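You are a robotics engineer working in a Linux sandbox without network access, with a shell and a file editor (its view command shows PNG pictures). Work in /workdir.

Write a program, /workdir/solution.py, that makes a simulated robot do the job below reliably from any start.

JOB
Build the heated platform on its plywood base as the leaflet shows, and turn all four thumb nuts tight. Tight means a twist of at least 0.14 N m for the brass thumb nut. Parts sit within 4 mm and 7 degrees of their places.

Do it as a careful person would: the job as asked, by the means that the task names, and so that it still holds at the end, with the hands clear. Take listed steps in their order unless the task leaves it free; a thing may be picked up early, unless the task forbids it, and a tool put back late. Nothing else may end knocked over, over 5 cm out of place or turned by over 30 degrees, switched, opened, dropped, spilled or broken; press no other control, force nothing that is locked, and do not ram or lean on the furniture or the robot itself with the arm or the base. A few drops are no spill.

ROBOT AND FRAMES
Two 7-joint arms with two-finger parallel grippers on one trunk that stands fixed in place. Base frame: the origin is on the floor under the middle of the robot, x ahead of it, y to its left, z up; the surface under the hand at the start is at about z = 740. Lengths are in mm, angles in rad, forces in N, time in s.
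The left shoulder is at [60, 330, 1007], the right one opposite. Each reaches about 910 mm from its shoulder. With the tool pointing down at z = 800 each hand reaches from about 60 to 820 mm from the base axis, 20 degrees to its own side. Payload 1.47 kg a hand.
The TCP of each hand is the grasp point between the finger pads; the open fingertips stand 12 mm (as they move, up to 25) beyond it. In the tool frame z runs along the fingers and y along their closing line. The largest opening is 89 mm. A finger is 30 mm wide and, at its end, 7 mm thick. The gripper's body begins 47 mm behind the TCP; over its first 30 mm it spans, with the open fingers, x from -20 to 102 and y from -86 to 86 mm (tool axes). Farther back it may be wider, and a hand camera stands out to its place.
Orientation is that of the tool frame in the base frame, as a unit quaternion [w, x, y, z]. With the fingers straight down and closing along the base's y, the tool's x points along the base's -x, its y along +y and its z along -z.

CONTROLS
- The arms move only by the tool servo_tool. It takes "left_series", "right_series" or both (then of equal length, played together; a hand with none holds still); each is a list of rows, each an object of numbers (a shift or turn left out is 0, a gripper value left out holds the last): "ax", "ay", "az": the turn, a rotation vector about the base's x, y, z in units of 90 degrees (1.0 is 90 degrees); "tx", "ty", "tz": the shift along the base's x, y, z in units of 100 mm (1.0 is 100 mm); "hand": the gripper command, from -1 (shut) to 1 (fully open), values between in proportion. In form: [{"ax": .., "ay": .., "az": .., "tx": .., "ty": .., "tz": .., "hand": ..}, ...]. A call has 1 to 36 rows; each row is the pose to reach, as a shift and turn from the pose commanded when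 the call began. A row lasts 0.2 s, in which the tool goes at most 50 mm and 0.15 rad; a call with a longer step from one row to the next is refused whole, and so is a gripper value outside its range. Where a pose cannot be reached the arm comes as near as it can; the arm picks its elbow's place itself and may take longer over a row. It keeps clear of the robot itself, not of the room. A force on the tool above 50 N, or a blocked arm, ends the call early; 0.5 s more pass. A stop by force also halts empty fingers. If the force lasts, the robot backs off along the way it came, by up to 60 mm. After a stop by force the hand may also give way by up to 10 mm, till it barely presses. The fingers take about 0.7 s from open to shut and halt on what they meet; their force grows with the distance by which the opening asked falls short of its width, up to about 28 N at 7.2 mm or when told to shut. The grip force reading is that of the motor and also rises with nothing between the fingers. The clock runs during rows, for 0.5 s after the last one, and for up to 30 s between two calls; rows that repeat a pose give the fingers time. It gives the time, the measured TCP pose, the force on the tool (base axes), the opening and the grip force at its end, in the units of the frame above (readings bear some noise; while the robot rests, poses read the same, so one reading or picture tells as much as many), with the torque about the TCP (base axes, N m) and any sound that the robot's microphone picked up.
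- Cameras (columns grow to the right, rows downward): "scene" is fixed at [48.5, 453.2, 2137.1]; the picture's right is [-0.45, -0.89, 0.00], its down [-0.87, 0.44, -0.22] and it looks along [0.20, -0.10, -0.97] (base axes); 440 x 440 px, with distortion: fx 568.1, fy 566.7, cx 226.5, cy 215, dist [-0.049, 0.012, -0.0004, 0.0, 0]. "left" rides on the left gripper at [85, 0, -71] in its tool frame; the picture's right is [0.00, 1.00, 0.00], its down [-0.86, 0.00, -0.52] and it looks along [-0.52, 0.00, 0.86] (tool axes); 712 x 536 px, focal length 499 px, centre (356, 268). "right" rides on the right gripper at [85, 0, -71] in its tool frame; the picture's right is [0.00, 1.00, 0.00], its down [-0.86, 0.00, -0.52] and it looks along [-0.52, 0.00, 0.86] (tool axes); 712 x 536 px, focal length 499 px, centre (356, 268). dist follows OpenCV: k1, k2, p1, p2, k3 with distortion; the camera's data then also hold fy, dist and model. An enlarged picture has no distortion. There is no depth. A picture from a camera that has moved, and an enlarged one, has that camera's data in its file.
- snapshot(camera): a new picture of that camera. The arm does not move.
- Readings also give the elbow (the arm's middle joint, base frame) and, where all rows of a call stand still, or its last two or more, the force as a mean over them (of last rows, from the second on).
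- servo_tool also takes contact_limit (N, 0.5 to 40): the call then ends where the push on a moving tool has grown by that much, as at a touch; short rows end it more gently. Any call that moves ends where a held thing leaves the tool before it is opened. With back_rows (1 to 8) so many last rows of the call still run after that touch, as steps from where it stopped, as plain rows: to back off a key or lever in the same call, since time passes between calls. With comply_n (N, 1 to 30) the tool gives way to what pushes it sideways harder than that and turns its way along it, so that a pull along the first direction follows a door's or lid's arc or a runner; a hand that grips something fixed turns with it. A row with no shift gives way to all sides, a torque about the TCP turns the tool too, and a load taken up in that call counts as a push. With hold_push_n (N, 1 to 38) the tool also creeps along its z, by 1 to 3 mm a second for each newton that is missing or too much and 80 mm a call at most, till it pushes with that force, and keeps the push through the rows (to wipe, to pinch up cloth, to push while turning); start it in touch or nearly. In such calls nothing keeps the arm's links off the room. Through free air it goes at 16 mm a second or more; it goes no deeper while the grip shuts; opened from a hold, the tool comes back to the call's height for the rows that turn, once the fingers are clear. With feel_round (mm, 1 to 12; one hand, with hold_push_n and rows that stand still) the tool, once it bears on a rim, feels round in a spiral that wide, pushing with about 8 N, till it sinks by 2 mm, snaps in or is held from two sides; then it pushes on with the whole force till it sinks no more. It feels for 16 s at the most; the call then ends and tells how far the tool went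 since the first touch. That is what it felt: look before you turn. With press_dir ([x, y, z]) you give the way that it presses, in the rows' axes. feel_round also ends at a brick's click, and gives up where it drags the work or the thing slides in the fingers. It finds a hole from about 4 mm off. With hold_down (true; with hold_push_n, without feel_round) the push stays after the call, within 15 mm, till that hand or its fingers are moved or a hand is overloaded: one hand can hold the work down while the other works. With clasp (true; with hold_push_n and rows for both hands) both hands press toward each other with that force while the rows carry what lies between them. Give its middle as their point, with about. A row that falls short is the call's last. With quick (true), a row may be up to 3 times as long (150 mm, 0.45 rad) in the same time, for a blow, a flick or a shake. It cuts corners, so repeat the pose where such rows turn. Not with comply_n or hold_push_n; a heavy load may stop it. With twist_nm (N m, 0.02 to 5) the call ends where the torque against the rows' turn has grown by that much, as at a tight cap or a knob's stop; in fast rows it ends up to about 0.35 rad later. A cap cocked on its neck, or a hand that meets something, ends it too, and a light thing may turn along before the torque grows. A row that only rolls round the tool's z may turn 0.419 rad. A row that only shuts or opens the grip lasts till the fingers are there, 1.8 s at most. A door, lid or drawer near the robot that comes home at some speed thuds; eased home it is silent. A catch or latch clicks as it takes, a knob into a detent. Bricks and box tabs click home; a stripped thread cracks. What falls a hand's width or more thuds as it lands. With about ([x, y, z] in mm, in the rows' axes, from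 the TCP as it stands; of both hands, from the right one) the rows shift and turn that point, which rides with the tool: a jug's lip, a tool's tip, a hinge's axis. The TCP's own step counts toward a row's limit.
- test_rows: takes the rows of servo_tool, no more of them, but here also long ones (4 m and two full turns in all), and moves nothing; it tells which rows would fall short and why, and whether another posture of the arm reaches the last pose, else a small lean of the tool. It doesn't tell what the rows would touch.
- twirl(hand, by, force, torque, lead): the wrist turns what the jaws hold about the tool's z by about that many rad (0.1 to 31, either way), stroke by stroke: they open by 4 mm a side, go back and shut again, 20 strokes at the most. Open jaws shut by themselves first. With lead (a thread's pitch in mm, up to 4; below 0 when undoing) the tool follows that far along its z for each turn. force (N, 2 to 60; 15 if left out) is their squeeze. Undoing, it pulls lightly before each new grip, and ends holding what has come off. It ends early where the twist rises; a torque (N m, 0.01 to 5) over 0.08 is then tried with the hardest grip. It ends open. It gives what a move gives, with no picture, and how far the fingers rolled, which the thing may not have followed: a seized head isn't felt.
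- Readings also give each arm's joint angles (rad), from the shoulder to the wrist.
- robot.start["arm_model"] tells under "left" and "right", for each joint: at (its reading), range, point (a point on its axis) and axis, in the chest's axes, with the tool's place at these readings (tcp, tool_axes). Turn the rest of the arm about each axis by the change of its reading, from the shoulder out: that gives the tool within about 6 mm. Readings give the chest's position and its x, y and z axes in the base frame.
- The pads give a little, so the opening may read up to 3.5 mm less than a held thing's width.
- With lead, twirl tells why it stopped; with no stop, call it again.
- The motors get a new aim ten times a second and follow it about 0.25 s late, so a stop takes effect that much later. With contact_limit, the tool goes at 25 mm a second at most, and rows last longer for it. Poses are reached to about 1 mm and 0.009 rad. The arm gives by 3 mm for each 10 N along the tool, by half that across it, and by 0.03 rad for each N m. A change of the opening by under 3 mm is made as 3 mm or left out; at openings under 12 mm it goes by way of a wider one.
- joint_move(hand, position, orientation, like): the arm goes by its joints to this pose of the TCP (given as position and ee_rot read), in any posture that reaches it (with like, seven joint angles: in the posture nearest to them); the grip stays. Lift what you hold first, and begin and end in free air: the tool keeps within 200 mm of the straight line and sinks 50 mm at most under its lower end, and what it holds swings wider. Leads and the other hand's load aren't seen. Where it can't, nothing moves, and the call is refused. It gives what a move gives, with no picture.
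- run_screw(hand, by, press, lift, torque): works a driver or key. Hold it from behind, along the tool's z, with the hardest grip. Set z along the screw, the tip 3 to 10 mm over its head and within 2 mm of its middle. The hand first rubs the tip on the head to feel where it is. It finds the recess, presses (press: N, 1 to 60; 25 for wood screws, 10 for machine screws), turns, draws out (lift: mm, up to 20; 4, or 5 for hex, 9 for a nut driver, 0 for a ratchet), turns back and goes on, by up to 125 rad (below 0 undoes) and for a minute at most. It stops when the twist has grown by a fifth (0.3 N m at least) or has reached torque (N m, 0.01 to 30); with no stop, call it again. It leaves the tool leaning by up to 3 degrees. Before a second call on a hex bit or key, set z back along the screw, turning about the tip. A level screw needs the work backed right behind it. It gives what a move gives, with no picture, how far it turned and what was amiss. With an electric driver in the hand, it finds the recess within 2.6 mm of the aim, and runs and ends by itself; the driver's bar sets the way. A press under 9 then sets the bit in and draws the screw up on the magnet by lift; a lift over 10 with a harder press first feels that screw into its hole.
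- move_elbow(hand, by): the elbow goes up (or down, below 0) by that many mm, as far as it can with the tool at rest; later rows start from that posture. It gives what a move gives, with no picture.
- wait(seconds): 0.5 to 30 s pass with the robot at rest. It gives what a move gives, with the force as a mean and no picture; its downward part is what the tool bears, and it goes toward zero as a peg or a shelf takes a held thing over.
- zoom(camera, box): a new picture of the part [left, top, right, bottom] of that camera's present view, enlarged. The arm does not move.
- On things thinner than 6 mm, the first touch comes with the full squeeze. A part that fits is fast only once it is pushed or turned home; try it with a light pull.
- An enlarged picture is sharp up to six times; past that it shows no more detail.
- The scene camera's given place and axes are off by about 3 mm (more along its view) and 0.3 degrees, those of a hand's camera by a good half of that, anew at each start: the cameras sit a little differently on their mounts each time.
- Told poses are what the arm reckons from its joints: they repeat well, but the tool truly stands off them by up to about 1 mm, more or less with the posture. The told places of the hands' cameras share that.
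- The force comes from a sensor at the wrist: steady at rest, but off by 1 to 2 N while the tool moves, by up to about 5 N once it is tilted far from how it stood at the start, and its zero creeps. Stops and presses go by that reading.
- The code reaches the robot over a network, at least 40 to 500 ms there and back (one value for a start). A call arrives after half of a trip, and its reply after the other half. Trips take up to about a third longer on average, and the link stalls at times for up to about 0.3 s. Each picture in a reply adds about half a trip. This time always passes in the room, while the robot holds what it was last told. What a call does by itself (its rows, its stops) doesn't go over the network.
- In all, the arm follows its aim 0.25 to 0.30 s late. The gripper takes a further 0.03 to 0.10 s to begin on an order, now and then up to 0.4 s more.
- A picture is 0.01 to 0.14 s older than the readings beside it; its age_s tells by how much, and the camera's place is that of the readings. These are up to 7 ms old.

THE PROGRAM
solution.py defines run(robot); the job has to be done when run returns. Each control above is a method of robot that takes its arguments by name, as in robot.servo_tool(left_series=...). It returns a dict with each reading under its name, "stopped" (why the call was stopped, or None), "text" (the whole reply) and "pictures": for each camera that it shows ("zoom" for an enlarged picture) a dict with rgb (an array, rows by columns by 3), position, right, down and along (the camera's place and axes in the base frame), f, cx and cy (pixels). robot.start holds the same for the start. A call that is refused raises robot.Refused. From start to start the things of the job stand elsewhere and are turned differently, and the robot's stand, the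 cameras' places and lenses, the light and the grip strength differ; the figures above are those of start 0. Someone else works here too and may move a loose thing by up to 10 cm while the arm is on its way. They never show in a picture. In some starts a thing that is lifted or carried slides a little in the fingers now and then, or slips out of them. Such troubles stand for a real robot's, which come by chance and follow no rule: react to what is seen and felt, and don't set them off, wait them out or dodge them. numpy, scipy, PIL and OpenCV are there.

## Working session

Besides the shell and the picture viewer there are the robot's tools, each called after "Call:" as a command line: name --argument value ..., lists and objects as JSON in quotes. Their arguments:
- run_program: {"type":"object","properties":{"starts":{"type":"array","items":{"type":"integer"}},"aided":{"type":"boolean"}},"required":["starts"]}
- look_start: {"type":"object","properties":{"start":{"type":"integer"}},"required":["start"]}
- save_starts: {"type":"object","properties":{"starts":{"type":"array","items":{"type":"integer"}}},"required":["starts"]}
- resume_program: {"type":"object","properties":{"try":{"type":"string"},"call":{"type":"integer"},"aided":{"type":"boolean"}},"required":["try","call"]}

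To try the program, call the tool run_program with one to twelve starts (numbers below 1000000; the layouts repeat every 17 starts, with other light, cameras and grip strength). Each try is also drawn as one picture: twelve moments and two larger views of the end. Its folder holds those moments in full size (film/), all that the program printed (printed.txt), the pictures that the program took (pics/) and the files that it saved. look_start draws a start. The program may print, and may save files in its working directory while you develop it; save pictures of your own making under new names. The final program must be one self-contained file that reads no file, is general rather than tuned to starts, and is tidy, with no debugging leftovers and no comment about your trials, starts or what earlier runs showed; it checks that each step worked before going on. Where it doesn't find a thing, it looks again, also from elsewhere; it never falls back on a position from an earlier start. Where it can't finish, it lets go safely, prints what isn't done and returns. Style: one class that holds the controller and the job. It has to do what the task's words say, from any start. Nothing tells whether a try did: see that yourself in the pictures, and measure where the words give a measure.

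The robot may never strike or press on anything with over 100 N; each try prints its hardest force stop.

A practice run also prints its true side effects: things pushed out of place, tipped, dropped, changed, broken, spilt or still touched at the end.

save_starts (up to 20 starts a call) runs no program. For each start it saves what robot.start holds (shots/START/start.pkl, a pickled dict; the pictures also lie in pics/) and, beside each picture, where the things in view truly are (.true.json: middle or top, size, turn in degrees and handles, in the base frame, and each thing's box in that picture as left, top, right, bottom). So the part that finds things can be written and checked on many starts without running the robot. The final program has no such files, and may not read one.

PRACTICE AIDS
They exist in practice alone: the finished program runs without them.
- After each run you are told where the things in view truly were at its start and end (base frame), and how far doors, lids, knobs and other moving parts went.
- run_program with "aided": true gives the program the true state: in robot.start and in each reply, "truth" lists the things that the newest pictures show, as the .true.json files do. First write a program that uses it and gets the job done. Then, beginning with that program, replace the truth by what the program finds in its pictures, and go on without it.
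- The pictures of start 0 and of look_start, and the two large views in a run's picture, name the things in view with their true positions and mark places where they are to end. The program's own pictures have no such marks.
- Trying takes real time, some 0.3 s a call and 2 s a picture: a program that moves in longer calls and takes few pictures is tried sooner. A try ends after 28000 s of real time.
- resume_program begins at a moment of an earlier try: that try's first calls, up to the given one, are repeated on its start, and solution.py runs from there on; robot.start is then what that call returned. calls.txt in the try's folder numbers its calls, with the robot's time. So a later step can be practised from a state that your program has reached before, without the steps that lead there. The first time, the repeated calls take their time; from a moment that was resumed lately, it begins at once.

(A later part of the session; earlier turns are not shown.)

View /workdir/tmp/a.png

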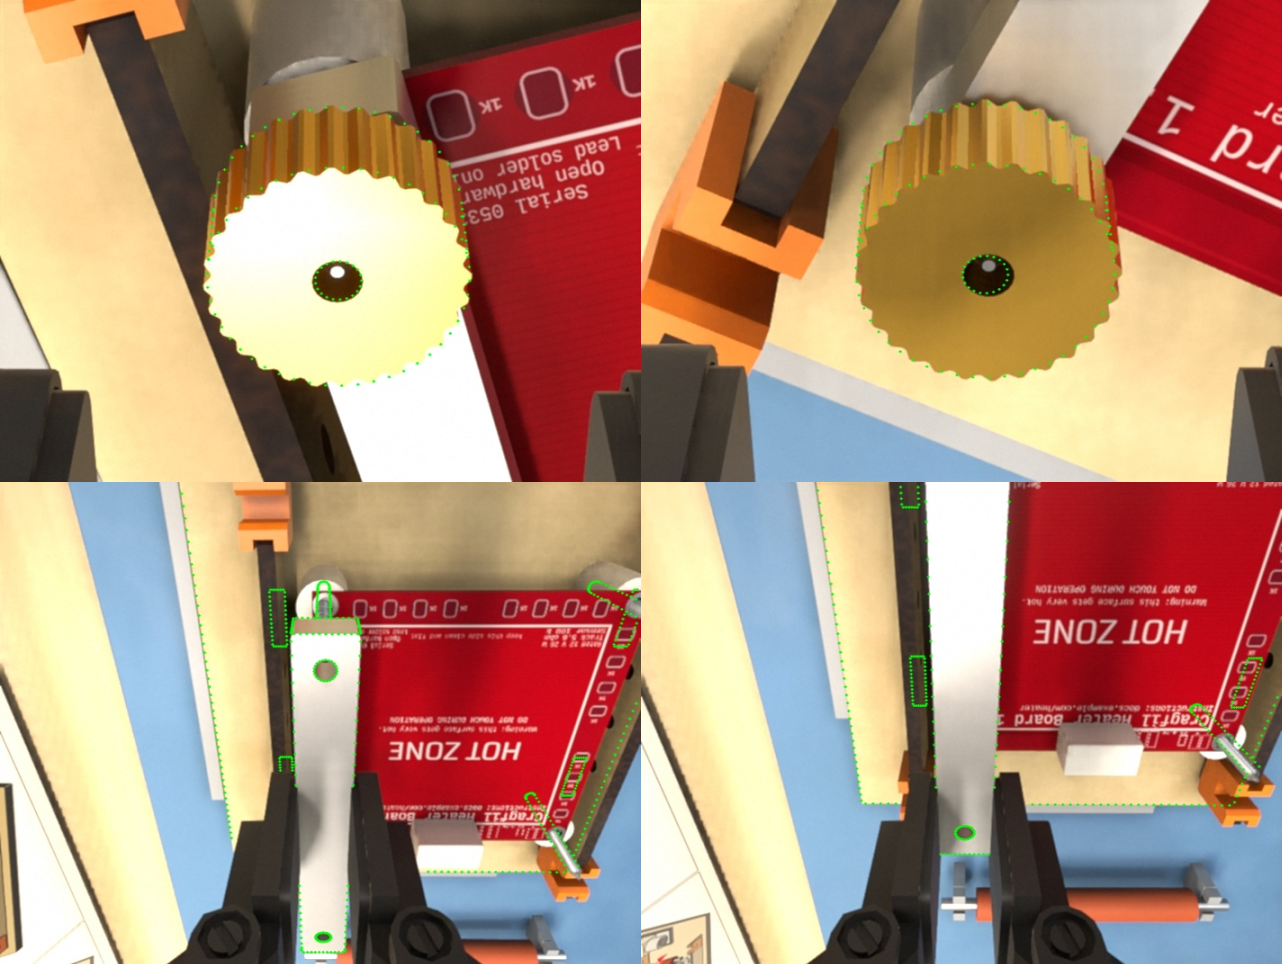

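```bash
cd /workdir; wc -l src/*.py; cat mk; cat src/a_geom.py src/b_hand.py src/b_parts.py
```

```text
  250 src/a_geom.py
   44 src/b_hand.py
  127 src/b_parts.py
  163 src/c_view.py
   65 src/d_kin.py
  203 src/e_find.py
  132 src/e_plan.py
  170 src/f_arm.py
  157 src/g_world.py
   85 src/h_handle.py
  254 src/i_hands.py
    4 src/z_job.py
 1654 total
#!/bin/bash
cd /workdir; cat src/[a-y]_*.py > solution.py
if [ -n "$1" ]; then cat tmp/devbase.py "$1" >> solution.py; else cat src/z_*.py >> solution.py; fi
python3 -m py_compile solution.py && date
"""Builds the heated platform on its plywood base, in the order of the leaflet.

Every part has a small solid model. The hand cameras find and measure parts by fitting these models to the edges in
their pictures, and a planner picks grasps that are within reach and clear of everything else. Lengths are in mm,
angles in rad, and poses are 4 x 4 matrices.
"""
import functools
import itertools
from types import SimpleNamespace as Record

import cv2
import numpy as np
from scipy.spatial.transform import Rotation

X, Y, Z = AXES = np.eye(3)
PI = np.pi


# ------------------------------------------------------------------------------------------------------------ poses

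def pose(at=(0, 0, 0), turn=(0, 0, 0)):
    """A pose from a position and a rotation vector or matrix."""
    out = np.eye(4)
    turn = np.asarray(turn, float)
    out[:3, :3] = turn if turn.ndim == 2 else cv2.Rodrigues(turn)[0]
    out[:3, 3] = at
    return out


def spin(axis, angle):
    return pose(turn=axis * angle)


def inv(p):
    return pose(-p[:3, :3].T @ p[:3, 3], p[:3, :3].T)


def apply(p, points):
    return np.asarray(points, float) @ p[:3, :3].T + p[:3, 3]


def shifted(p, by):
    return pose(p[:3, 3] + by, p[:3, :3])


def turned(p, by):
    """The pose turned about its own origin by a rotation vector in base axes."""
    return pose(p[:3, 3], pose(turn=by)[:3, :3] @ p[:3, :3])


def turn_between(a, b):
    """The rotation vector, in base axes, that turns pose a into pose b."""
    return Rotation.from_matrix(b[:3, :3] @ a[:3, :3].T).as_rotvec()


def norm(v, axis=None):
    return np.linalg.norm(v, axis=axis)


def unit(v):
    return v / (np.linalg.norm(v, axis=-1, keepdims=True) + 1e-12)


def turned_about(p, point, by):
    """The pose turned about a point by a rotation vector, both in base axes."""
    return pose(point, by) @ shifted(p, -point)


def swing(a, b):
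    """The shortest rotation vector that turns direction a into direction b."""
    return unit(np.cross(a, b)) * np.arctan2(norm(np.cross(a, b)), a @ b)


def gap(a, b):
    """Distance and angle between two poses."""
    return norm(a[:3, 3] - b[:3, 3]), norm(turn_between(a, b))


def spaced(low, high, step):
    """Evenly spaced values from low to high, at most step apart."""
    return np.linspace(low, high, int(np.ceil((high - low) / step - 1e-9)) + 1)


def lattice(xs, ys, zs):
    return np.stack(np.meshgrid(xs, ys, zs, indexing="ij"), -1).reshape(-1, 3).astype(float)


# ----------------------------------------------------------------------------------------------------------- shapes
# A shape holds boxes and rods (cylinders) for its bulk, and points along the edges that show in a picture.

def shape_of(boxes=(), rods=(), outlines=(), points=np.zeros((0, 3)), tangents=np.zeros((0, 3))):
    return Record(boxes=list(boxes), rods=list(rods), outlines=list(outlines), points=points, tangents=tangents,
                  cells=None, skins={})


def join(*shapes):
    return shape_of([b for s in shapes for b in s.boxes], [r for s in shapes for r in s.rods],
                    [r for s in shapes for r in s.outlines], np.vstack([s.points for s in shapes]),
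                    np.vstack([s.tangents for s in shapes]))


def line(a, b):
    a, b = np.array(a, float), np.array(b, float)
    n = int(np.clip(norm(b - a) / 0.8, 1, 8 + norm(b - a) / 4))
    return shape_of(points=a + np.outer((np.arange(n) + 0.5) / n, b - a), tangents=np.tile(unit(b - a), (n, 1)))


def loop(corners, axis, level):
    """A closed outline square to an axis; corners holds the other two coordinates."""
    corners = np.insert(np.array(corners, float), axis, level, axis=1)
    return join(*map(line, corners, np.roll(corners, -1, 0)))


def oblong(x, y):
    return [(x[0], y[0]), (x[1], y[0]), (x[1], y[1]), (x[0], y[1])]


def prism(corners, axis, span):
    """The edges of an outline that is drawn out along an axis."""
    sides = [line(*(np.insert(np.array(c, float), axis, level) for level in span)) for c in corners]
    return join(*sides, *(loop(corners, axis, level) for level in span))


def ring(axis, centre, radius, level):
    angles = np.linspace(0, 2 * PI, int(16 + 3.1 * radius), endpoint=False)
    rim = np.c_[np.cos(angles), np.sin(angles)]
    return shape_of(points=np.insert(centre + radius * rim, axis, level, axis=1),
                    tangents=np.insert(rim[:, ::-1] * [-1, 1], axis, 0, axis=1))


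def box(x, y, z):
    low, high = np.sort([x, y, z]).T.astype(float)
    return shape_of(boxes=[((low + high) / 2, (high - low) / 2)])


def brick(x, y, z):
    return join(box(x, y, z), prism(oblong(x, y), 2, z))


def rod(axis, centre, radius, span, outline=True):
    bulk = [(axis, np.insert(np.array(centre, float), axis, np.mean(span)), radius, abs(span[1] - span[0]) / 2)]
    return shape_of(rods=bulk, outlines=bulk if outline else ())


def drum(axis, centre, radius, span):
    return join(rod(axis, centre, radius, span), *(ring(axis, centre, radius, level) for level in span))


def rounded_box(x, y, z, radius):
    outer = np.array([x, y, z], float)
    inner, parts = outer + [radius, -radius], []
    for axis in range(3):
        parts.append(box(*np.where(AXES[axis][:, None], outer, inner)))
        parts += [rod(axis, centre, radius, inner[axis]) for centre in itertools.product(*np.delete(inner, axis, 0))]
    return join(*parts)


def all_edges(shape, eye):
    """Edge points and tangents, with the outlines that the rods have from eye; all in the shape's frame."""
    points, tangents = [shape.points], [shape.tangents]
    for axis, centre, radius, half in shape.outlines:
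        along, u, v = AXES[axis], AXES[axis - 2], AXES[axis - 1]
        a, b = (eye - centre) @ u, (eye - centre) @ v
        if np.hypot(a, b) > 1.5 * radius:
            count = int(4.5 + half / 1.7)
            levels = np.outer(np.arange(1, count + 1) * 2 * half / (count + 1) - half, along)
            for side in (-1, 1):
                angle = np.arctan2(b, a) + side * np.arccos(radius / np.hypot(a, b))
                points.append(centre + radius * (np.cos(angle) * u + np.sin(angle) * v) + levels)
                tangents.append(along + 0 * levels)
    return np.concatenate(points), np.concatenate(tangents)


def edges_in_sight(shape, eye, most=9999):
    points, tangents = (values[::1 + len(values) // most] for values in all_edges(shape, eye))
    seen = ~hides(shape, eye, points, -0.12) & (np.abs(np.sum(unit(eye - points) * tangents, 1)) < 0.97)
    return points[seen], tangents[seen]


def cells_of(shape):
    """Centres and half sizes (3 x n x 1) of the boxes and then of the rods, and which axes of each rod are round."""
    if shape.cells is None:
        rounds = np.array([1 - np.eye(3)[axis] for axis, *_ in shape.rods]).reshape(-1, 3)
        cells = shape.boxes + [(centre, np.where(r, radius, half)) for r, (_, centre, radius, half) in zip(rounds, shape.rods)]
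        centres, halves = (np.array(values).T[..., None] for values in zip(*cells))
        low, high = (centres - halves).min(1), (centres + halves).max(1)
        shape.cells = centres, halves, rounds.T[..., None], (low + high) / 2, (high - low) / 2
    return shape.cells


def hides(shape, eye, points, grow):
    """Which sight lines from the points to eye pass through the shape's bulk, grown by so much."""
    def passage(offset, half, way):
        middle, reach = offset / way, (half + grow) / np.abs(way)
        return np.maximum((middle - reach).max(0), 0), np.minimum((middle + reach).min(0), 1)
    centres, halves, rounds, centre, half = cells_of(shape)
    points = np.ascontiguousarray(points.T)
    rays = eye[:, None] - points + 1e-9
    hidden = np.less(*passage(centre - points, half, rays))
    if hidden.any():
        offsets, rays, rods = centres - points[:, None, hidden], rays[:, None, hidden], slice(len(shape.boxes), None)
        enter, leave = passage(offsets, halves, rays)
        if shape.rods:
            a, b = np.sum(rounds * rays ** 2, 0), np.sum(rounds * rays * offsets[:, rods], 0)
            c = np.sum(rounds * (offsets[:, rods] ** 2 - (halves[:, rods] + grow) ** 2 / 2), 0)
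            root = np.sqrt(np.maximum(b ** 2 - a * c, 0))
            enter[rods], leave[rods] = np.maximum(enter[rods], (b - root) / a), np.minimum(leave[rods], (b + root) / a)
        hidden[hidden] = (enter < leave).any(0)
    return hidden


def distance(shape, points):
    """Signed distance of the points from the shape's bulk."""
    centres, halves, rounds, _, _ = cells_of(shape)
    offsets, rods = np.abs(np.ascontiguousarray(points.T)[:, None] - centres), slice(len(shape.boxes), None)
    excess = offsets - halves
    radial = np.sqrt(np.sum(rounds * offsets[:, rods] ** 2, 0)) - halves[:, rods]
    excess[:, rods] = np.where(rounds, np.where(radial > 0, radial * 0.7071, radial), excess[:, rods])
    return (np.sqrt(np.sum(np.maximum(excess, 0) ** 2, 0)) + np.minimum(excess.max(0), 0)).min(0)


def skin(shape, step):
    """Points spread over the surface of the shape's bulk."""
    if step not in shape.skins:
        points = []
        for centre, half in shape.boxes:
            grid = lattice(*(spaced(-h, h, step) for h in half))
            points.append(centre + grid[np.isclose(np.abs(grid), half).any(1)])
        for axis, centre, radius, half in shape.rods:
            angles = np.linspace(0, 2 * PI, 4 * int(np.ceil(PI * radius / step / 2)), endpoint=False)
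            rim = radius * np.c_[np.cos(angles), np.sin(angles)]
            for level in spaced(-half, half, step):
                points.append(centre + np.insert(rim, axis, level, axis=1))
            for level, part in itertools.product((-half, half), (0.35, 0.7)):
                points.append(centre + np.insert(rim[::2] * part, axis, level, axis=1))
        shape.skins[step] = np.vstack(points)
    return shape.skins[step]


def extent_of(shape):
    """The corners of the box round the shape's bulk."""
    *_, centre, half = cells_of(shape)
    return centre.T + half.T * lattice(*[(-1, 1)] * 3)


def corner_sets(shape):
    """For each box and rod, points whose hull covers it."""
    signs = lattice(*[(-1, 1)] * 3)
    return ([centre + half * signs for centre, half in shape.boxes]
            + [skin(shape_of(rods=[r]), max(r[3], r[2]) / 2.5) for r in shape.rods])


# ---------------------------------------------------------------------------------------------------------- gripper

FULL_OPENING, PAD_HALF = 88.8, 14.57
STEEPEST = np.radians(63)
DOWN = spin(Y, PI)
CAMERA = pose((85, 0, -70), np.array([[0, 1, 0], [-0.856, 0, -0.517], [-0.517, 0, 0.856]]).T)


def tip_at(opening):
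    """How far the fingertips stand beyond the TCP; the fingers swing on links."""
    return np.sqrt(53 ** 2 - (opening / 2 - 9.7) ** 2) - 27.8


def pad_end(opening):
    return tip_at(opening) - 1.24


@functools.lru_cache(64)
def fingers(opening):
    """Both fingers, each a pad on a plate with a spine, in the tool frame."""
    parts, tip = [], tip_at(opening)
    layers = ((PAD_HALF, pad_end(opening), 2.75, 0, 1.5), (16.05, tip, 4.22, 1.5, 6.84), (7.76, tip - 10, 2.4, 6.84, 14.04))
    for side, (half, end, corner, inner, outer) in itertools.product((-1, 1), layers):
        y = side * (opening / 2 + inner), side * (opening / 2 + outer)
        parts += [box((-half, half), y, (tip - 40, end - corner)), box((corner - half, half - corner), y, (0, end)),
                  rod(1, (half - corner, end - corner), corner, y)]
        if inner:
            parts.append(line((half, y[1], end - corner - 1), (half, y[1], end - corner - 21)))
        else:
            parts += [line((-half, y[0], end - corner - 1), (-half, y[0], end - corner - 21)),
                      line((corner + 1 - half, y[0], end), (corner + 21 - half, y[0], end))]
    return join(*parts)


@functools.lru_cache(64)
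def knuckles(opening):
    return join(*(box((-11, 11), (side * opening / 2, side * (opening / 2 + 29)), (-47, tip_at(opening) - 35))
                  for side in (-1, 1)))


WRIST = join(box((-26, 26), (-66, 66), (-100, -47)), rod(2, (0, 0), 44, (-170, -75)), box((-60, 0), (-24, 24), (-125, -80)),
             box((20, 112), (-24, 24), (-110, -56)), rod(2, (0, 0), 56, (-290, -170)))


# ------------------------------------------------------------------------------------------------------------ parts

SIDES = (-1, 1)
TABLE, MAT_TOP = 740.0, 750.0
MAT_HALF = np.array([150, 390])
MAT = join(box((-150, 150), (-390, 390), (-10, 0)), loop(oblong((-150, 150), (-390, 390)), 2, 0))
LEAFLET = join(box((0, 4), (-213, 213), (0, 305)), loop(oblong((-213, 213), (0, 305)), 0, 0))
LEAFLET_ROOM = box((-5, 9), (-219, 219), (-3, 311))
LEAFLET_LEAN = np.radians(31)
STUDS = [(46 * sx, 46 * sy) for sy in (1, -1) for sx in SIDES]
STUD_TOP = 45.0
BOARD = join(box((-95, 122), (-76, 90), (-9, 0)), loop(oblong((-95, 122), (-76, 90)), 2, 0),
             *(loop(oblong((24.75 * sx, 45.25 * sx), (59.35 * sy, 64.65 * sy)), 2, 0) for sx in SIDES for sy in SIDES))
CUT_FACES = join(*(box((24.75 * sx, 45.25 * sx), (59.35 * sy, 64.65 * sy), (0, 0)) for sx in SIDES for sy in SIDES),
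                 *(box((x, x), (-76, 90), (-9, 0)) for x in (-95, 122)), *(box((-95, 122), (y, y), (-9, 0)) for y in (-76, 90)))
FENCES = join(box((-55, 78), (-82.5, -76), (-9, -3)), box((-55, 78), (90, 96.5), (-9, -3)),
              box((-101.5, -95), (-43, 56), (-9, -3)), box((122, 128.5), (-43, 56), (-9, -3)))


def base_fittings():
    """The studs and the motor's pocket. The base's frame lies on the board, midway between the studs."""
    def rim(out):
        return oblong((88.6 - out, 114.6 + out), (8.45 - out, 67.55 + out))
    parts = [loop(rim(0), 2, 0), loop(rim(2.9), 2, 0), loop(rim(2.9), 2, 5), loop(rim(1.7), 2, 5)]
    parts += [box(x, (5.55, 70.45), (0, 4.8)) for x in ((85.7, 88.6), (114.6, 117.5))]
    parts += [box((85.7, 117.5), y, (0, 4.8)) for y in ((5.55, 8.45), (67.55, 70.45))]
    for stud in STUDS:
        parts += [rod(2, stud, 2, (0, 42.5)), rod(2, stud, 0.8, (42.5, STUD_TOP), False), ring(2, stud, 2, 0)]
    return join(*parts)


def wall_shape():
    half = [(25, 0), (25, -7.7), (25.8, -8.5), (44.2, -8.5), (45, -7.7), (45, 0), (84, 0), (84, 24), (80.8, 24),
            (79.3, 22.5), (79.3, 9), (64.7, 9), (64.7, 22.5), (63.2, 24)]
    y = (-2.5, 2.5)
    parts = [prism(half + [(-x, z) for x, z in half[::-1]], 1, y), box((-84, 84), y, (0, 9)),
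             box((-64.5, 64.5), y, (0, 24))]
    parts += [box((s * a, s * b), y, z) for s in SIDES for a, b, z in ((25.3, 44.7, (-8.5, 0)), (79.5, 84, (0, 24)))]
    return join(*parts, *(ring(1, (x, 12), 2.8, level) for x in (-20, 0, 20) for level in y))


def block_shape():
    top = [(4.8, -6.5), (10, -6.5), (10, -2.85), (7, -2.85), (7, 2.85), (10, 2.85), (10, 6.5), (4.8, 6.5)]
    parts = [box((-7, 7), (-6.5, 6.5), (-7, 0))]
    for sx in SIDES:
        parts += [loop([(sx * x, y) for x, y in top], 2, 11), box((3.3 * sx, 7 * sx), (-6.5, 6.5), (-7, 9)),
                  box((4.8 * sx, 7 * sx), (-6.5, 6.5), (9, 11))]
        parts += [line((sx * x, -y, z), (sx * x, y, z)) for x, y, z in ((3.3, 6.5, 9), (3.3, 6.5, 0), (7, 2.85, -7))]
        for sy in SIDES:
            runs = [[(0, 6.5, 0), (3.3, 6.5, 0), (3.3, 6.5, 9), (4.8, 6.5, 11)], [(7, 2.85, -7), (7, 2.85, 11)],
                    [(9, 2.85, -11), (9, 6.5, -11)]]
            runs += [[(0, y, -11), (9, y, -11), (10, y, -9.8), (10, y, 11)] for y in (2.85, 6.5)]
            for run in runs:
                run = np.array(run) * [sx, sy, 1]
                parts += map(line, run, run[1:])
            parts += [box((4.8 * sx, 10 * sx), (2.85 * sy, 6.5 * sy), (-9.8, 11)),
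                      box((0, 9 * sx), (2.85 * sy, 6.5 * sy), (-11, 0))]
    return join(*parts)


def bored(shape, holes, radius, levels):
    return join(shape, *(ring(2, hole, radius, level) for hole in holes for level in levels))


def grip(axis, width, x, y, z):
    """A place to hold a part: the closing axis, the width, and the points midway between the pads that touch."""
    return Record(axis=AXES[axis], width=width, points=lattice(*(spaced(*span, 1.5) for span in (x, y, z))))


def kind_of(name, shape, grips, entry, twins=(), lying=(), stand=None, axis=None, red=False):
    """A kind of part, upright in its own frame.

    entry is how far above its seat it first meets the rest of the work. twins are turns that leave it the same, lying
    those into its other ways to rest, leaning those from which it falls upright. stand is what it is laid out on, and axis the one that it is round about.
    """
    points = skin(shape, 2.0)
    middle = (points.min(0) + points.max(0)) / 2
    return Record(name=name, shape=shape, grips=grips, entry=entry, twins=[np.eye(4), *twins], rests=[np.eye(4), *lying],
                  leaning=[], stand=stand, axis=axis, red=red, points=points, middle=middle, radius=norm(points - middle, 1).max())


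ABOUT_FACE, OVERTURNED, ON_FACE, ON_SIDE = spin(Z, PI), spin(X, PI), spin(X, PI / 2), spin(Y, PI / 2)
FLAT, O = (0, 0), (0, 0)
RUBBER = join(drum(1, O, 8, (-53.5, 53.5)), drum(1, O, 3, (-71, -53.5)))
CRADLES = join(*(brick((3.7 * sx, 9 * sx), (59 * sy, 65 * sy), (-18.7, 3.1)) for sx in SIDES for sy in SIDES))

SPACER = kind_of("spacer", bored(drum(2, O, 8, (-11, 11)), [O], 2.3, (-11, 11)),
                 [grip(0, 16, FLAT, FLAT, (-11, 11)), grip(2, 22, (-5.6, 5.6), (-5.6, 5.6), FLAT)], 45,
                 [OVERTURNED], [ON_FACE], axis=Z)
NUT = kind_of("thumb nut", bored(join(drum(2, O, 10.8, (-5, 5)), drum(2, O, 5.5, (-8, -5))), [O], 1.9, (-8, 5)),
              [grip(0, 22, FLAT, FLAT, (-5, 5)), grip(2, 13, (-3.9, 3.9), (-3.9, 3.9), (-1.5, -1.5))], 11.4,
              lying=[ON_FACE, OVERTURNED], axis=Z)
WALL = kind_of("wall", wall_shape(), [grip(1, 5, (-62, 62), FLAT, (1, 24)), grip(2, 24, (-23, 23), (-2.5, 2.5), (12, 12))],
               8.5, [ABOUT_FACE], [ON_FACE], brick((-54.6, 54.6), (-10, 10), (-9.7, -0.2)))
BLOCK = kind_of("bearing block", block_shape(),
                [grip(1, 13, (-10, 10), FLAT, (-11, 11)), grip(0, 20, FLAT, (-6.5, 6.5), (-10, 11))], 19,
                [ABOUT_FACE], [ON_FACE, ON_SIDE, OVERTURNED], red=True)
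MOTOR = kind_of("motor", join(brick((-12.6, 12.6), (-28.6, 28.6), (0, 3.6)), rounded_box((-12.25, 12.25), (0, 27.8), (3.6, 30), 2),
                              drum(1, (0, 17), 10.95, (-26.8, 0)), drum(1, (0, 17), 7.7, (-29, -26.8)),
                              rod(1, (0, 17), 2.4, (27.8, 44)), drum(1, (0, 17), 11.8, (36.1, 41.9))),
                [grip(0, 24.5, FLAT, (2, 26), (6, 28)), grip(1, 73, (-1.8, 1.8), (7.5, 7.5), (15.2, 18.8))], 5,
                lying=[ON_SIDE, inv(ON_SIDE), OVERTURNED])
HEATER = kind_of("heater", join(bored(bored(brick((-50, 50), (-50, 50), (0, 1.6)), STUDS, 2.4, [1.6]), STUDS, 3.86, [1.6]),
                                brick((-50, -38), (-12, 12), (1.6, 15.8))),
                 [grip(0, 12, (-44, -44), (-12, 12), (2, 15.5)), grip(1, 24, (-50, -38), FLAT, (2, 15.5))], 23,
                 stand=box((-35, 35), (-35, 35), (-9.7, 0)), red=True)
BAR = kind_of("clamp bar", bored(brick((-54, 54), (-7, 7), (-5, 5)), [(-46, 0), (46, 0)], 2.4, (-5, 5)),
              [grip(1, 14, (-54, 54), FLAT, (-5, 5)), grip(2, 10, (-54, 54), (-7, 7), FLAT)], 21.4,
              [ABOUT_FACE, OVERTURNED, ABOUT_FACE @ OVERTURNED], [ON_FACE])
GEARED = kind_of("geared roller", join(RUBBER, rod(1, O, 3, (53.5, 74)), drum(1, O, 17, (74, 80))),
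                 [grip(0, 16, FLAT, (-50, 50), FLAT)], 11, stand=CRADLES, axis=Y, red=True)
IDLER = kind_of("idler roller", join(RUBBER, drum(1, O, 3, (53.5, 71))), [grip(0, 16, FLAT, (-50, 50), FLAT)], 11,
                [ABOUT_FACE], stand=CRADLES, axis=Y, red=True)
GEARED.rests = [spin(X, 0.07)]
NUT.leaning = [spin(X, PI / 6), spin(X, PI / 4)]
THREAD, PITCH, TWIST = 4.2, 0.7, 0.2   # how far above its seat a nut meets the thread; the twist asked for, in N m
FITTINGS = base_fittings()
BASE = join(BOARD, FITTINGS, FENCES)

# The leaflet's steps: each kind with its seats in the base's frame.
STEPS = [(SPACER, [(*stud, 11) for stud in STUDS]), (WALL, [(0, 62, 0), (0, -62, 0)]),
         (BLOCK, [(72 * sx, 62 * sy, 16) for sy in (1, -1) for sx in SIDES]), (MOTOR, [(101.6, 38, 0)]),
         (HEATER, [(0, 0, 22)]), (BAR, [(0, 46, 28.6), (0, -46, 28.6)]), (NUT, [(*stud, 41.6) for stud in STUDS]),
         (GEARED, [(72, 0, 19)]), (IDLER, [(-72, 0, 19)])]
BIG_FIRST = [HEATER, WALL, GEARED, IDLER, BAR, MOTOR, BLOCK, NUT, SPACER]
```

```bash
cd /workdir; cat src/c_view.py src/d_kin.py
```

```text
# --------------------------------------------------------------------------------------------------------- pictures
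# A view is a picture with its camera. Its screens are (shape, pose, margin) of what may stand in front of things.

def view_of(data):
    axes = Rotation.from_matrix(np.array([data["right"], data["down"], data["along"]]).T).as_matrix()
    camera, rgb = pose(data["position"], axes), np.ascontiguousarray(data["rgb"])
    if data.get("dist") is not None:
        lens, ideal = (np.array([[data["f"], 0, data["cx"]], [0, fy, data["cy"]], [0, 0, 1]], float)
                       for fy in (data.get("fy", data["f"]), data["f"]))
        rgb = cv2.undistort(rgb, lens, np.array(data["dist"], float), None, ideal)
    return Record(camera=camera, eye=camera[:3, 3], f=float(data["f"]), rgb=rgb, size=np.array(rgb.shape[1::-1]),
                  centre=np.array([data["cx"], data["cy"]]) - 0.5, screens=[], cache={})


def seen_from(view, camera):
    """The same picture, as taken by a camera in this pose."""
    return Record(**{**vars(view), "camera": camera, "eye": camera[:3, 3]})


def project(view, points):
    local = (np.asarray(points, float) - view.eye) @ view.camera[:3, :3]
    return view.centre + view.f * local[..., :2] / np.maximum(local[..., 2:], 1)


def on_plane(view, pixels, z):
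    """Where the sight lines through the pixels meet the level z."""
    local = (np.asarray(pixels, float) - view.centre) / view.f
    rays = np.concatenate([local, np.ones_like(local[..., :1])], -1) @ view.camera[:3, :3].T
    return view.eye + rays * (z - view.eye[2]) / np.minimum(rays[..., 2:], -1e-3)


def scale_at(view, point):
    """Pixels per mm."""
    return view.f / max((point - view.eye) @ view.camera[:3, 2], 1)


def shows(view, points, others=()):
    """Which points lie in the picture with nothing in front of them."""
    pixels = project(view, points)
    seen = np.all((pixels > 3) & (pixels < view.size - 4), 1)
    for shape, where, margin in [*view.screens, *others]:
        if seen.any():
            back = inv(where)
            seen[seen] = ~hides(shape, apply(back, view.eye), apply(back, points[seen]), margin)
    return seen


def colours_at(view, points):
    pixels = np.clip(np.round(project(view, points)).astype(int), 0, view.size - 1)
    return view.rgb[pixels[..., 1], pixels[..., 0]].astype(float)


def edges_in(view, shape, where, others=(), most=9999):
    """The shape's edge points that show in the view, with their pixels and their normals in the picture.

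    With others None, only the shape itself counts as being in the way.
    """
    points, tangents = edges_in_sight(shape, apply(inv(where), view.eye), most)
    points, tangents = apply(where, points), tangents @ where[:3, :3].T
    seen = slice(None) if others is None else shows(view, points, others)
    points, pixels = points[seen], project(view, points[seen])
    along = unit(project(view, points + 0.1 * tangents[seen]) - pixels)
    return points, pixels, along[:, ::-1] * [-1, 1]


def smoothed(view, sigma):
    """The picture with its dark tones lifted, and blurred."""
    if sigma not in view.cache:
        view.cache[sigma] = cv2.GaussianBlur(np.sqrt(view.rgb.astype(np.float32) * 255 + 1500), (0, 0), sigma)
    return view.cache[sigma]


def nearest_steps(view, pixels, normals, reach):
    """For each pixel the offset, along its normal, of the likeliest colour step, and how clear it is (0 to 1)."""
    pitch = 1 if reach < 24 else 2 if reach < 60 else 3
    ticks = np.arange(-int(reach / pitch) - 3, int(reach / pitch) + 4) * float(pitch)
    profile = 0
    for side in (-1.5, 0, 1.5):
        start = pixels + side * pitch * normals[:, ::-1] * [1, -1]
        grid = (start[:, None] + ticks[:, None] * normals[:, None]).astype(np.float32)
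        profile = profile + cv2.remap(smoothed(view, 0.7 * pitch), grid, None, cv2.INTER_LINEAR,
                                      borderMode=cv2.BORDER_REPLICATE) / 3
    slope = norm(profile[:, 2:] - profile[:, :-2], 2)
    left, height, right = slope[:, :-2], slope[:, 1:-1], slope[:, 2:]
    nearby = cv2.dilate(height.astype(np.float32), np.ones((1, 11), np.uint8))
    peak = (height > left) & (height >= right) & (height > 5) & (height > 0.3 * nearby)
    offsets = ticks[2:-2] + pitch * np.clip(0.5 * (left - right) / np.minimum(left - 2 * height + right, -1e-6), -1, 1)
    clear = peak * height / (height + 12)
    best = np.arange(len(pixels)), np.argmax(clear / (1 + (2 * offsets / reach) ** 2), 1)
    return offsets[best], clear[best]


def edge_maps(view, level):
    """How well an edge of each of 8 directions fits at each place, at 1 / level of the picture's resolution."""
    if ("edges", level) not in view.cache:
        small = cv2.resize(smoothed(view, 0.4 + 0.25 * level), None, fx=1 / level, fy=1 / level,
                           interpolation=cv2.INTER_AREA)
        gx, gy = (cv2.Scharr(small, cv2.CV_32F, *d) / 16 for d in ((1, 0), (0, 1)))
        xx, yy, xy = np.sum(gx * gx, 2), np.sum(gy * gy, 2), np.sum(gx * gy, 2)
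        height, angle = np.sqrt(xx + yy), 0.5 * np.arctan2(2 * xy, xx - yy)
        cell = np.ones((3, 3), np.uint8)
        clear = height ** 3 / (height ** 2 + 14 ** 2) / (cv2.dilate(height, cell) + 1e-3)
        maps = [(clear * np.cos(angle - k * PI / 8) ** 6).astype(np.float32) for k in range(8)]
        view.cache["edges", level] = np.array([np.pad((m + cv2.dilate(m, cell)) / 2, 1) for m in maps])
    return view.cache["edges", level]


def edge_scores(view, points, normals, shifts, level):
    """The mean edge response at the points, under each of the shifts."""
    maps = edge_maps(view, level)
    bins = (np.round(np.arctan2(normals[:, 1], normals[:, 0]) * 8 / PI) % 8).astype(np.int32)
    local, moves = ((v @ view.camera[:3, :3]).T.astype(np.float32) for v in (points - view.eye, shifts))
    zoom = view.f / level / np.maximum(local[2] + moves[2, :, None], 1)
    column, row = (np.clip((local[k] + moves[k, :, None]) * zoom + float((view.centre[k] + 0.5) / level + 1), 0,
                           maps.shape[2 - k] - 1).astype(np.int32) for k in (0, 1))
    return maps.take((bins * maps.shape[1] + row) * maps.shape[2] + column).mean(-1)


def search(view, shape, guesses, shifts, step, others=None):
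    """Tries each guessed pose under each shift. Gives each guess's best score and pose, the best first."""
    level = int(np.clip(round(step * scale_at(view, guesses[0][:3, 3])), 1, 16))
    found = []
    for guess in guesses:
        points, _, normals = edges_in(view, shape, guess, others, 200 if others is None else 500)
        if len(points) >= 12:
            scores = edge_scores(view, points, normals, shifts, level)
            found.append((scores.max(), shifted(guess, shifts[scores.argmax()])))
    return sorted(found, key=lambda f: -f[0])


def fit(views, shape, guess, spread, reach=1.5, others=(), axes=np.eye(4), mean=None):
    """Refines a pose by the edges in the views. Gives the pose and the share of its edges that they bear out.

    spread tells how far the pose may be from mean (the guess, if left out): three shifts and three turns along axes.
    """
    frame = np.kron(np.eye(2), axes[:3, :3])
    prior = frame @ np.diag(1 / np.square(spread)) @ frame.T
    mean, where, share = guess if mean is None else mean, guess, 0.0
    for part in (1, 0.7, 0.5, 0.3, 0.2, 0.12, 0.12):
        terms = []
        for view in views:
            points, pixels, normals = edges_in(view, shape, where, others)
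            if len(points):
                scale = scale_at(view, points.mean(0))
                width = max(reach * part * scale, 2.5)
                offsets, clear = nearest_steps(view, pixels, normals, width)
                slope = np.stack([np.sum(normals * (project(view, points + 0.01 * d) - pixels), 1) / 0.01
                                  for d in (X, Y, Z)], -1)
                terms.append((np.c_[slope, np.cross(points - where[:3, 3], slope)], offsets,
                              clear / (1.2 ** 2 + (0.16 * scale) ** 2), np.full(len(points), width / 2.5),
                              (clear > 0) & (np.abs(offsets) < max(0.3 * scale, 1.3))))
        if sum(len(t[0]) for t in terms) < 12:
            return guess, 0.0
        rows, misses, weights, widths, hits = map(np.concatenate, zip(*terms))
        pull = prior @ np.r_[mean[:3, 3] - where[:3, 3], turn_between(where, mean)]
        change, share = np.zeros(6), hits.mean()
        for _ in range(4):
            robust = weights / (1 + ((misses - rows @ change) / widths) ** 2) ** 2
            change = np.linalg.solve(rows.T @ (robust[:, None] * rows) + prior, rows.T @ (robust * misses) + pull)
        where = turned(shifted(where, change[:3]), change[3:])
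    return where, share


# ------------------------------------------------------------------------------------------------------------- arms

SPARE = np.array([0.1, 0.1, 0.1, 0.04, 0.1, 0.1, 0.2])


def chain_of(model, chest):
    """An arm's joints in the base frame, from the robot's own model of it."""
    return Record(at=np.array(model["at"]), limits=np.array(model["range"]).T, points=apply(chest, model["point"]),
                  axes=unit(np.array(model["axis"]) @ chest[:3, :3].T),
                  tool=chest @ pose(model["tcp"], Rotation.from_matrix(np.array(model["tool_axes"]).T).as_matrix()))


def forward(chain, joints):
    """The tool's pose, and a point and the direction of each joint's axis."""
    turn, shift, points, axes = np.eye(3), np.zeros(3), [], []
    for point, axis, angle in zip(chain.points, chain.axes, joints - chain.at):
        points.append(turn @ point + shift)
        axes.append(turn @ axis)
        turn = turn @ cv2.Rodrigues(axis * angle)[0]
        shift = points[-1] - turn @ point
    return pose(shift, turn) @ chain.tool, np.array(points), np.array(axes)


def posture(chain, target):
    """Joint angles that reach a tool pose with the elbow up and some room to spare in every joint, or None."""
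    out = target[:3, 3] - 240 * target[:3, 2] - chain.points[0]
    if norm(out) > 735:
        return None
    joints = np.array([np.arctan2(out[1], out[0]) * np.sign(chain.axes[0, 2]), 0.2, 0, 1.8, 0, 1.1, 0])
    joints[6] = turn_between(forward(chain, joints)[0], target) @ forward(chain, joints)[2][6]
    free = [0, 1, 3, 4, 5, 6]
    for _ in range(30):
        tool, points, axes = forward(chain, joints)
        miss = np.r_[(target[:3, 3] - tool[:3, 3]) / 300, cv2.Rodrigues(target[:3, :3] @ tool[:3, :3].T)[0][:, 0]]
        if norm(miss) < 2e-3:
            joints[6] = (joints[6] + PI) % (2 * PI) - PI
            inside = np.all((joints > chain.limits[0] + SPARE) & (joints < chain.limits[1] - SPARE))
            return joints if inside and joints[3] > 0.62 and abs(joints[4]) < 2 else None
        slopes = np.c_[np.cross(axes, tool[:3, 3] - points) / 300, axes][free].T
        step = slopes.T @ np.linalg.solve(slopes @ slopes.T + 0.002 * np.eye(6), miss)
        joints[free] += step * min(1, 0.5 / norm(step))
    return None


def roll_between(a, b):
    """The roll about the tool's z that is left of the turn from a to b once the z axes agree."""
    return turn_between(turned(a, swing(a[:3, 2], b[:3, 2])), b) @ b[:3, 2]


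def path(a, b, step=48.0, roll=None):
    """Poses from a (left out) straight to b. The tool rolls the way round that comes nearest to roll."""
    lean, twist = swing(a[:3, 2], b[:3, 2]), roll_between(a, b)
    if roll is not None:
        twist += 2 * PI * round((roll - twist) / (2 * PI))
    count = 1 + int(max(gap(a, b)[0] / step, np.hypot(norm(lean), twist) / 0.145))
    return [turned(shifted(a, t * (b[:3, 3] - a[:3, 3])), t * lean) @ spin(Z, t * twist)
            for t in np.arange(1, count + 1) / count]


def roll_by_joints(chain, a, b):
    """How far the tool rolls as the joints go from a to b."""
    tools = [forward(chain, a + t * (b - a))[0] for t in np.linspace(0, 1, 9)]
    return sum(map(roll_between, tools, tools[1:]))
```

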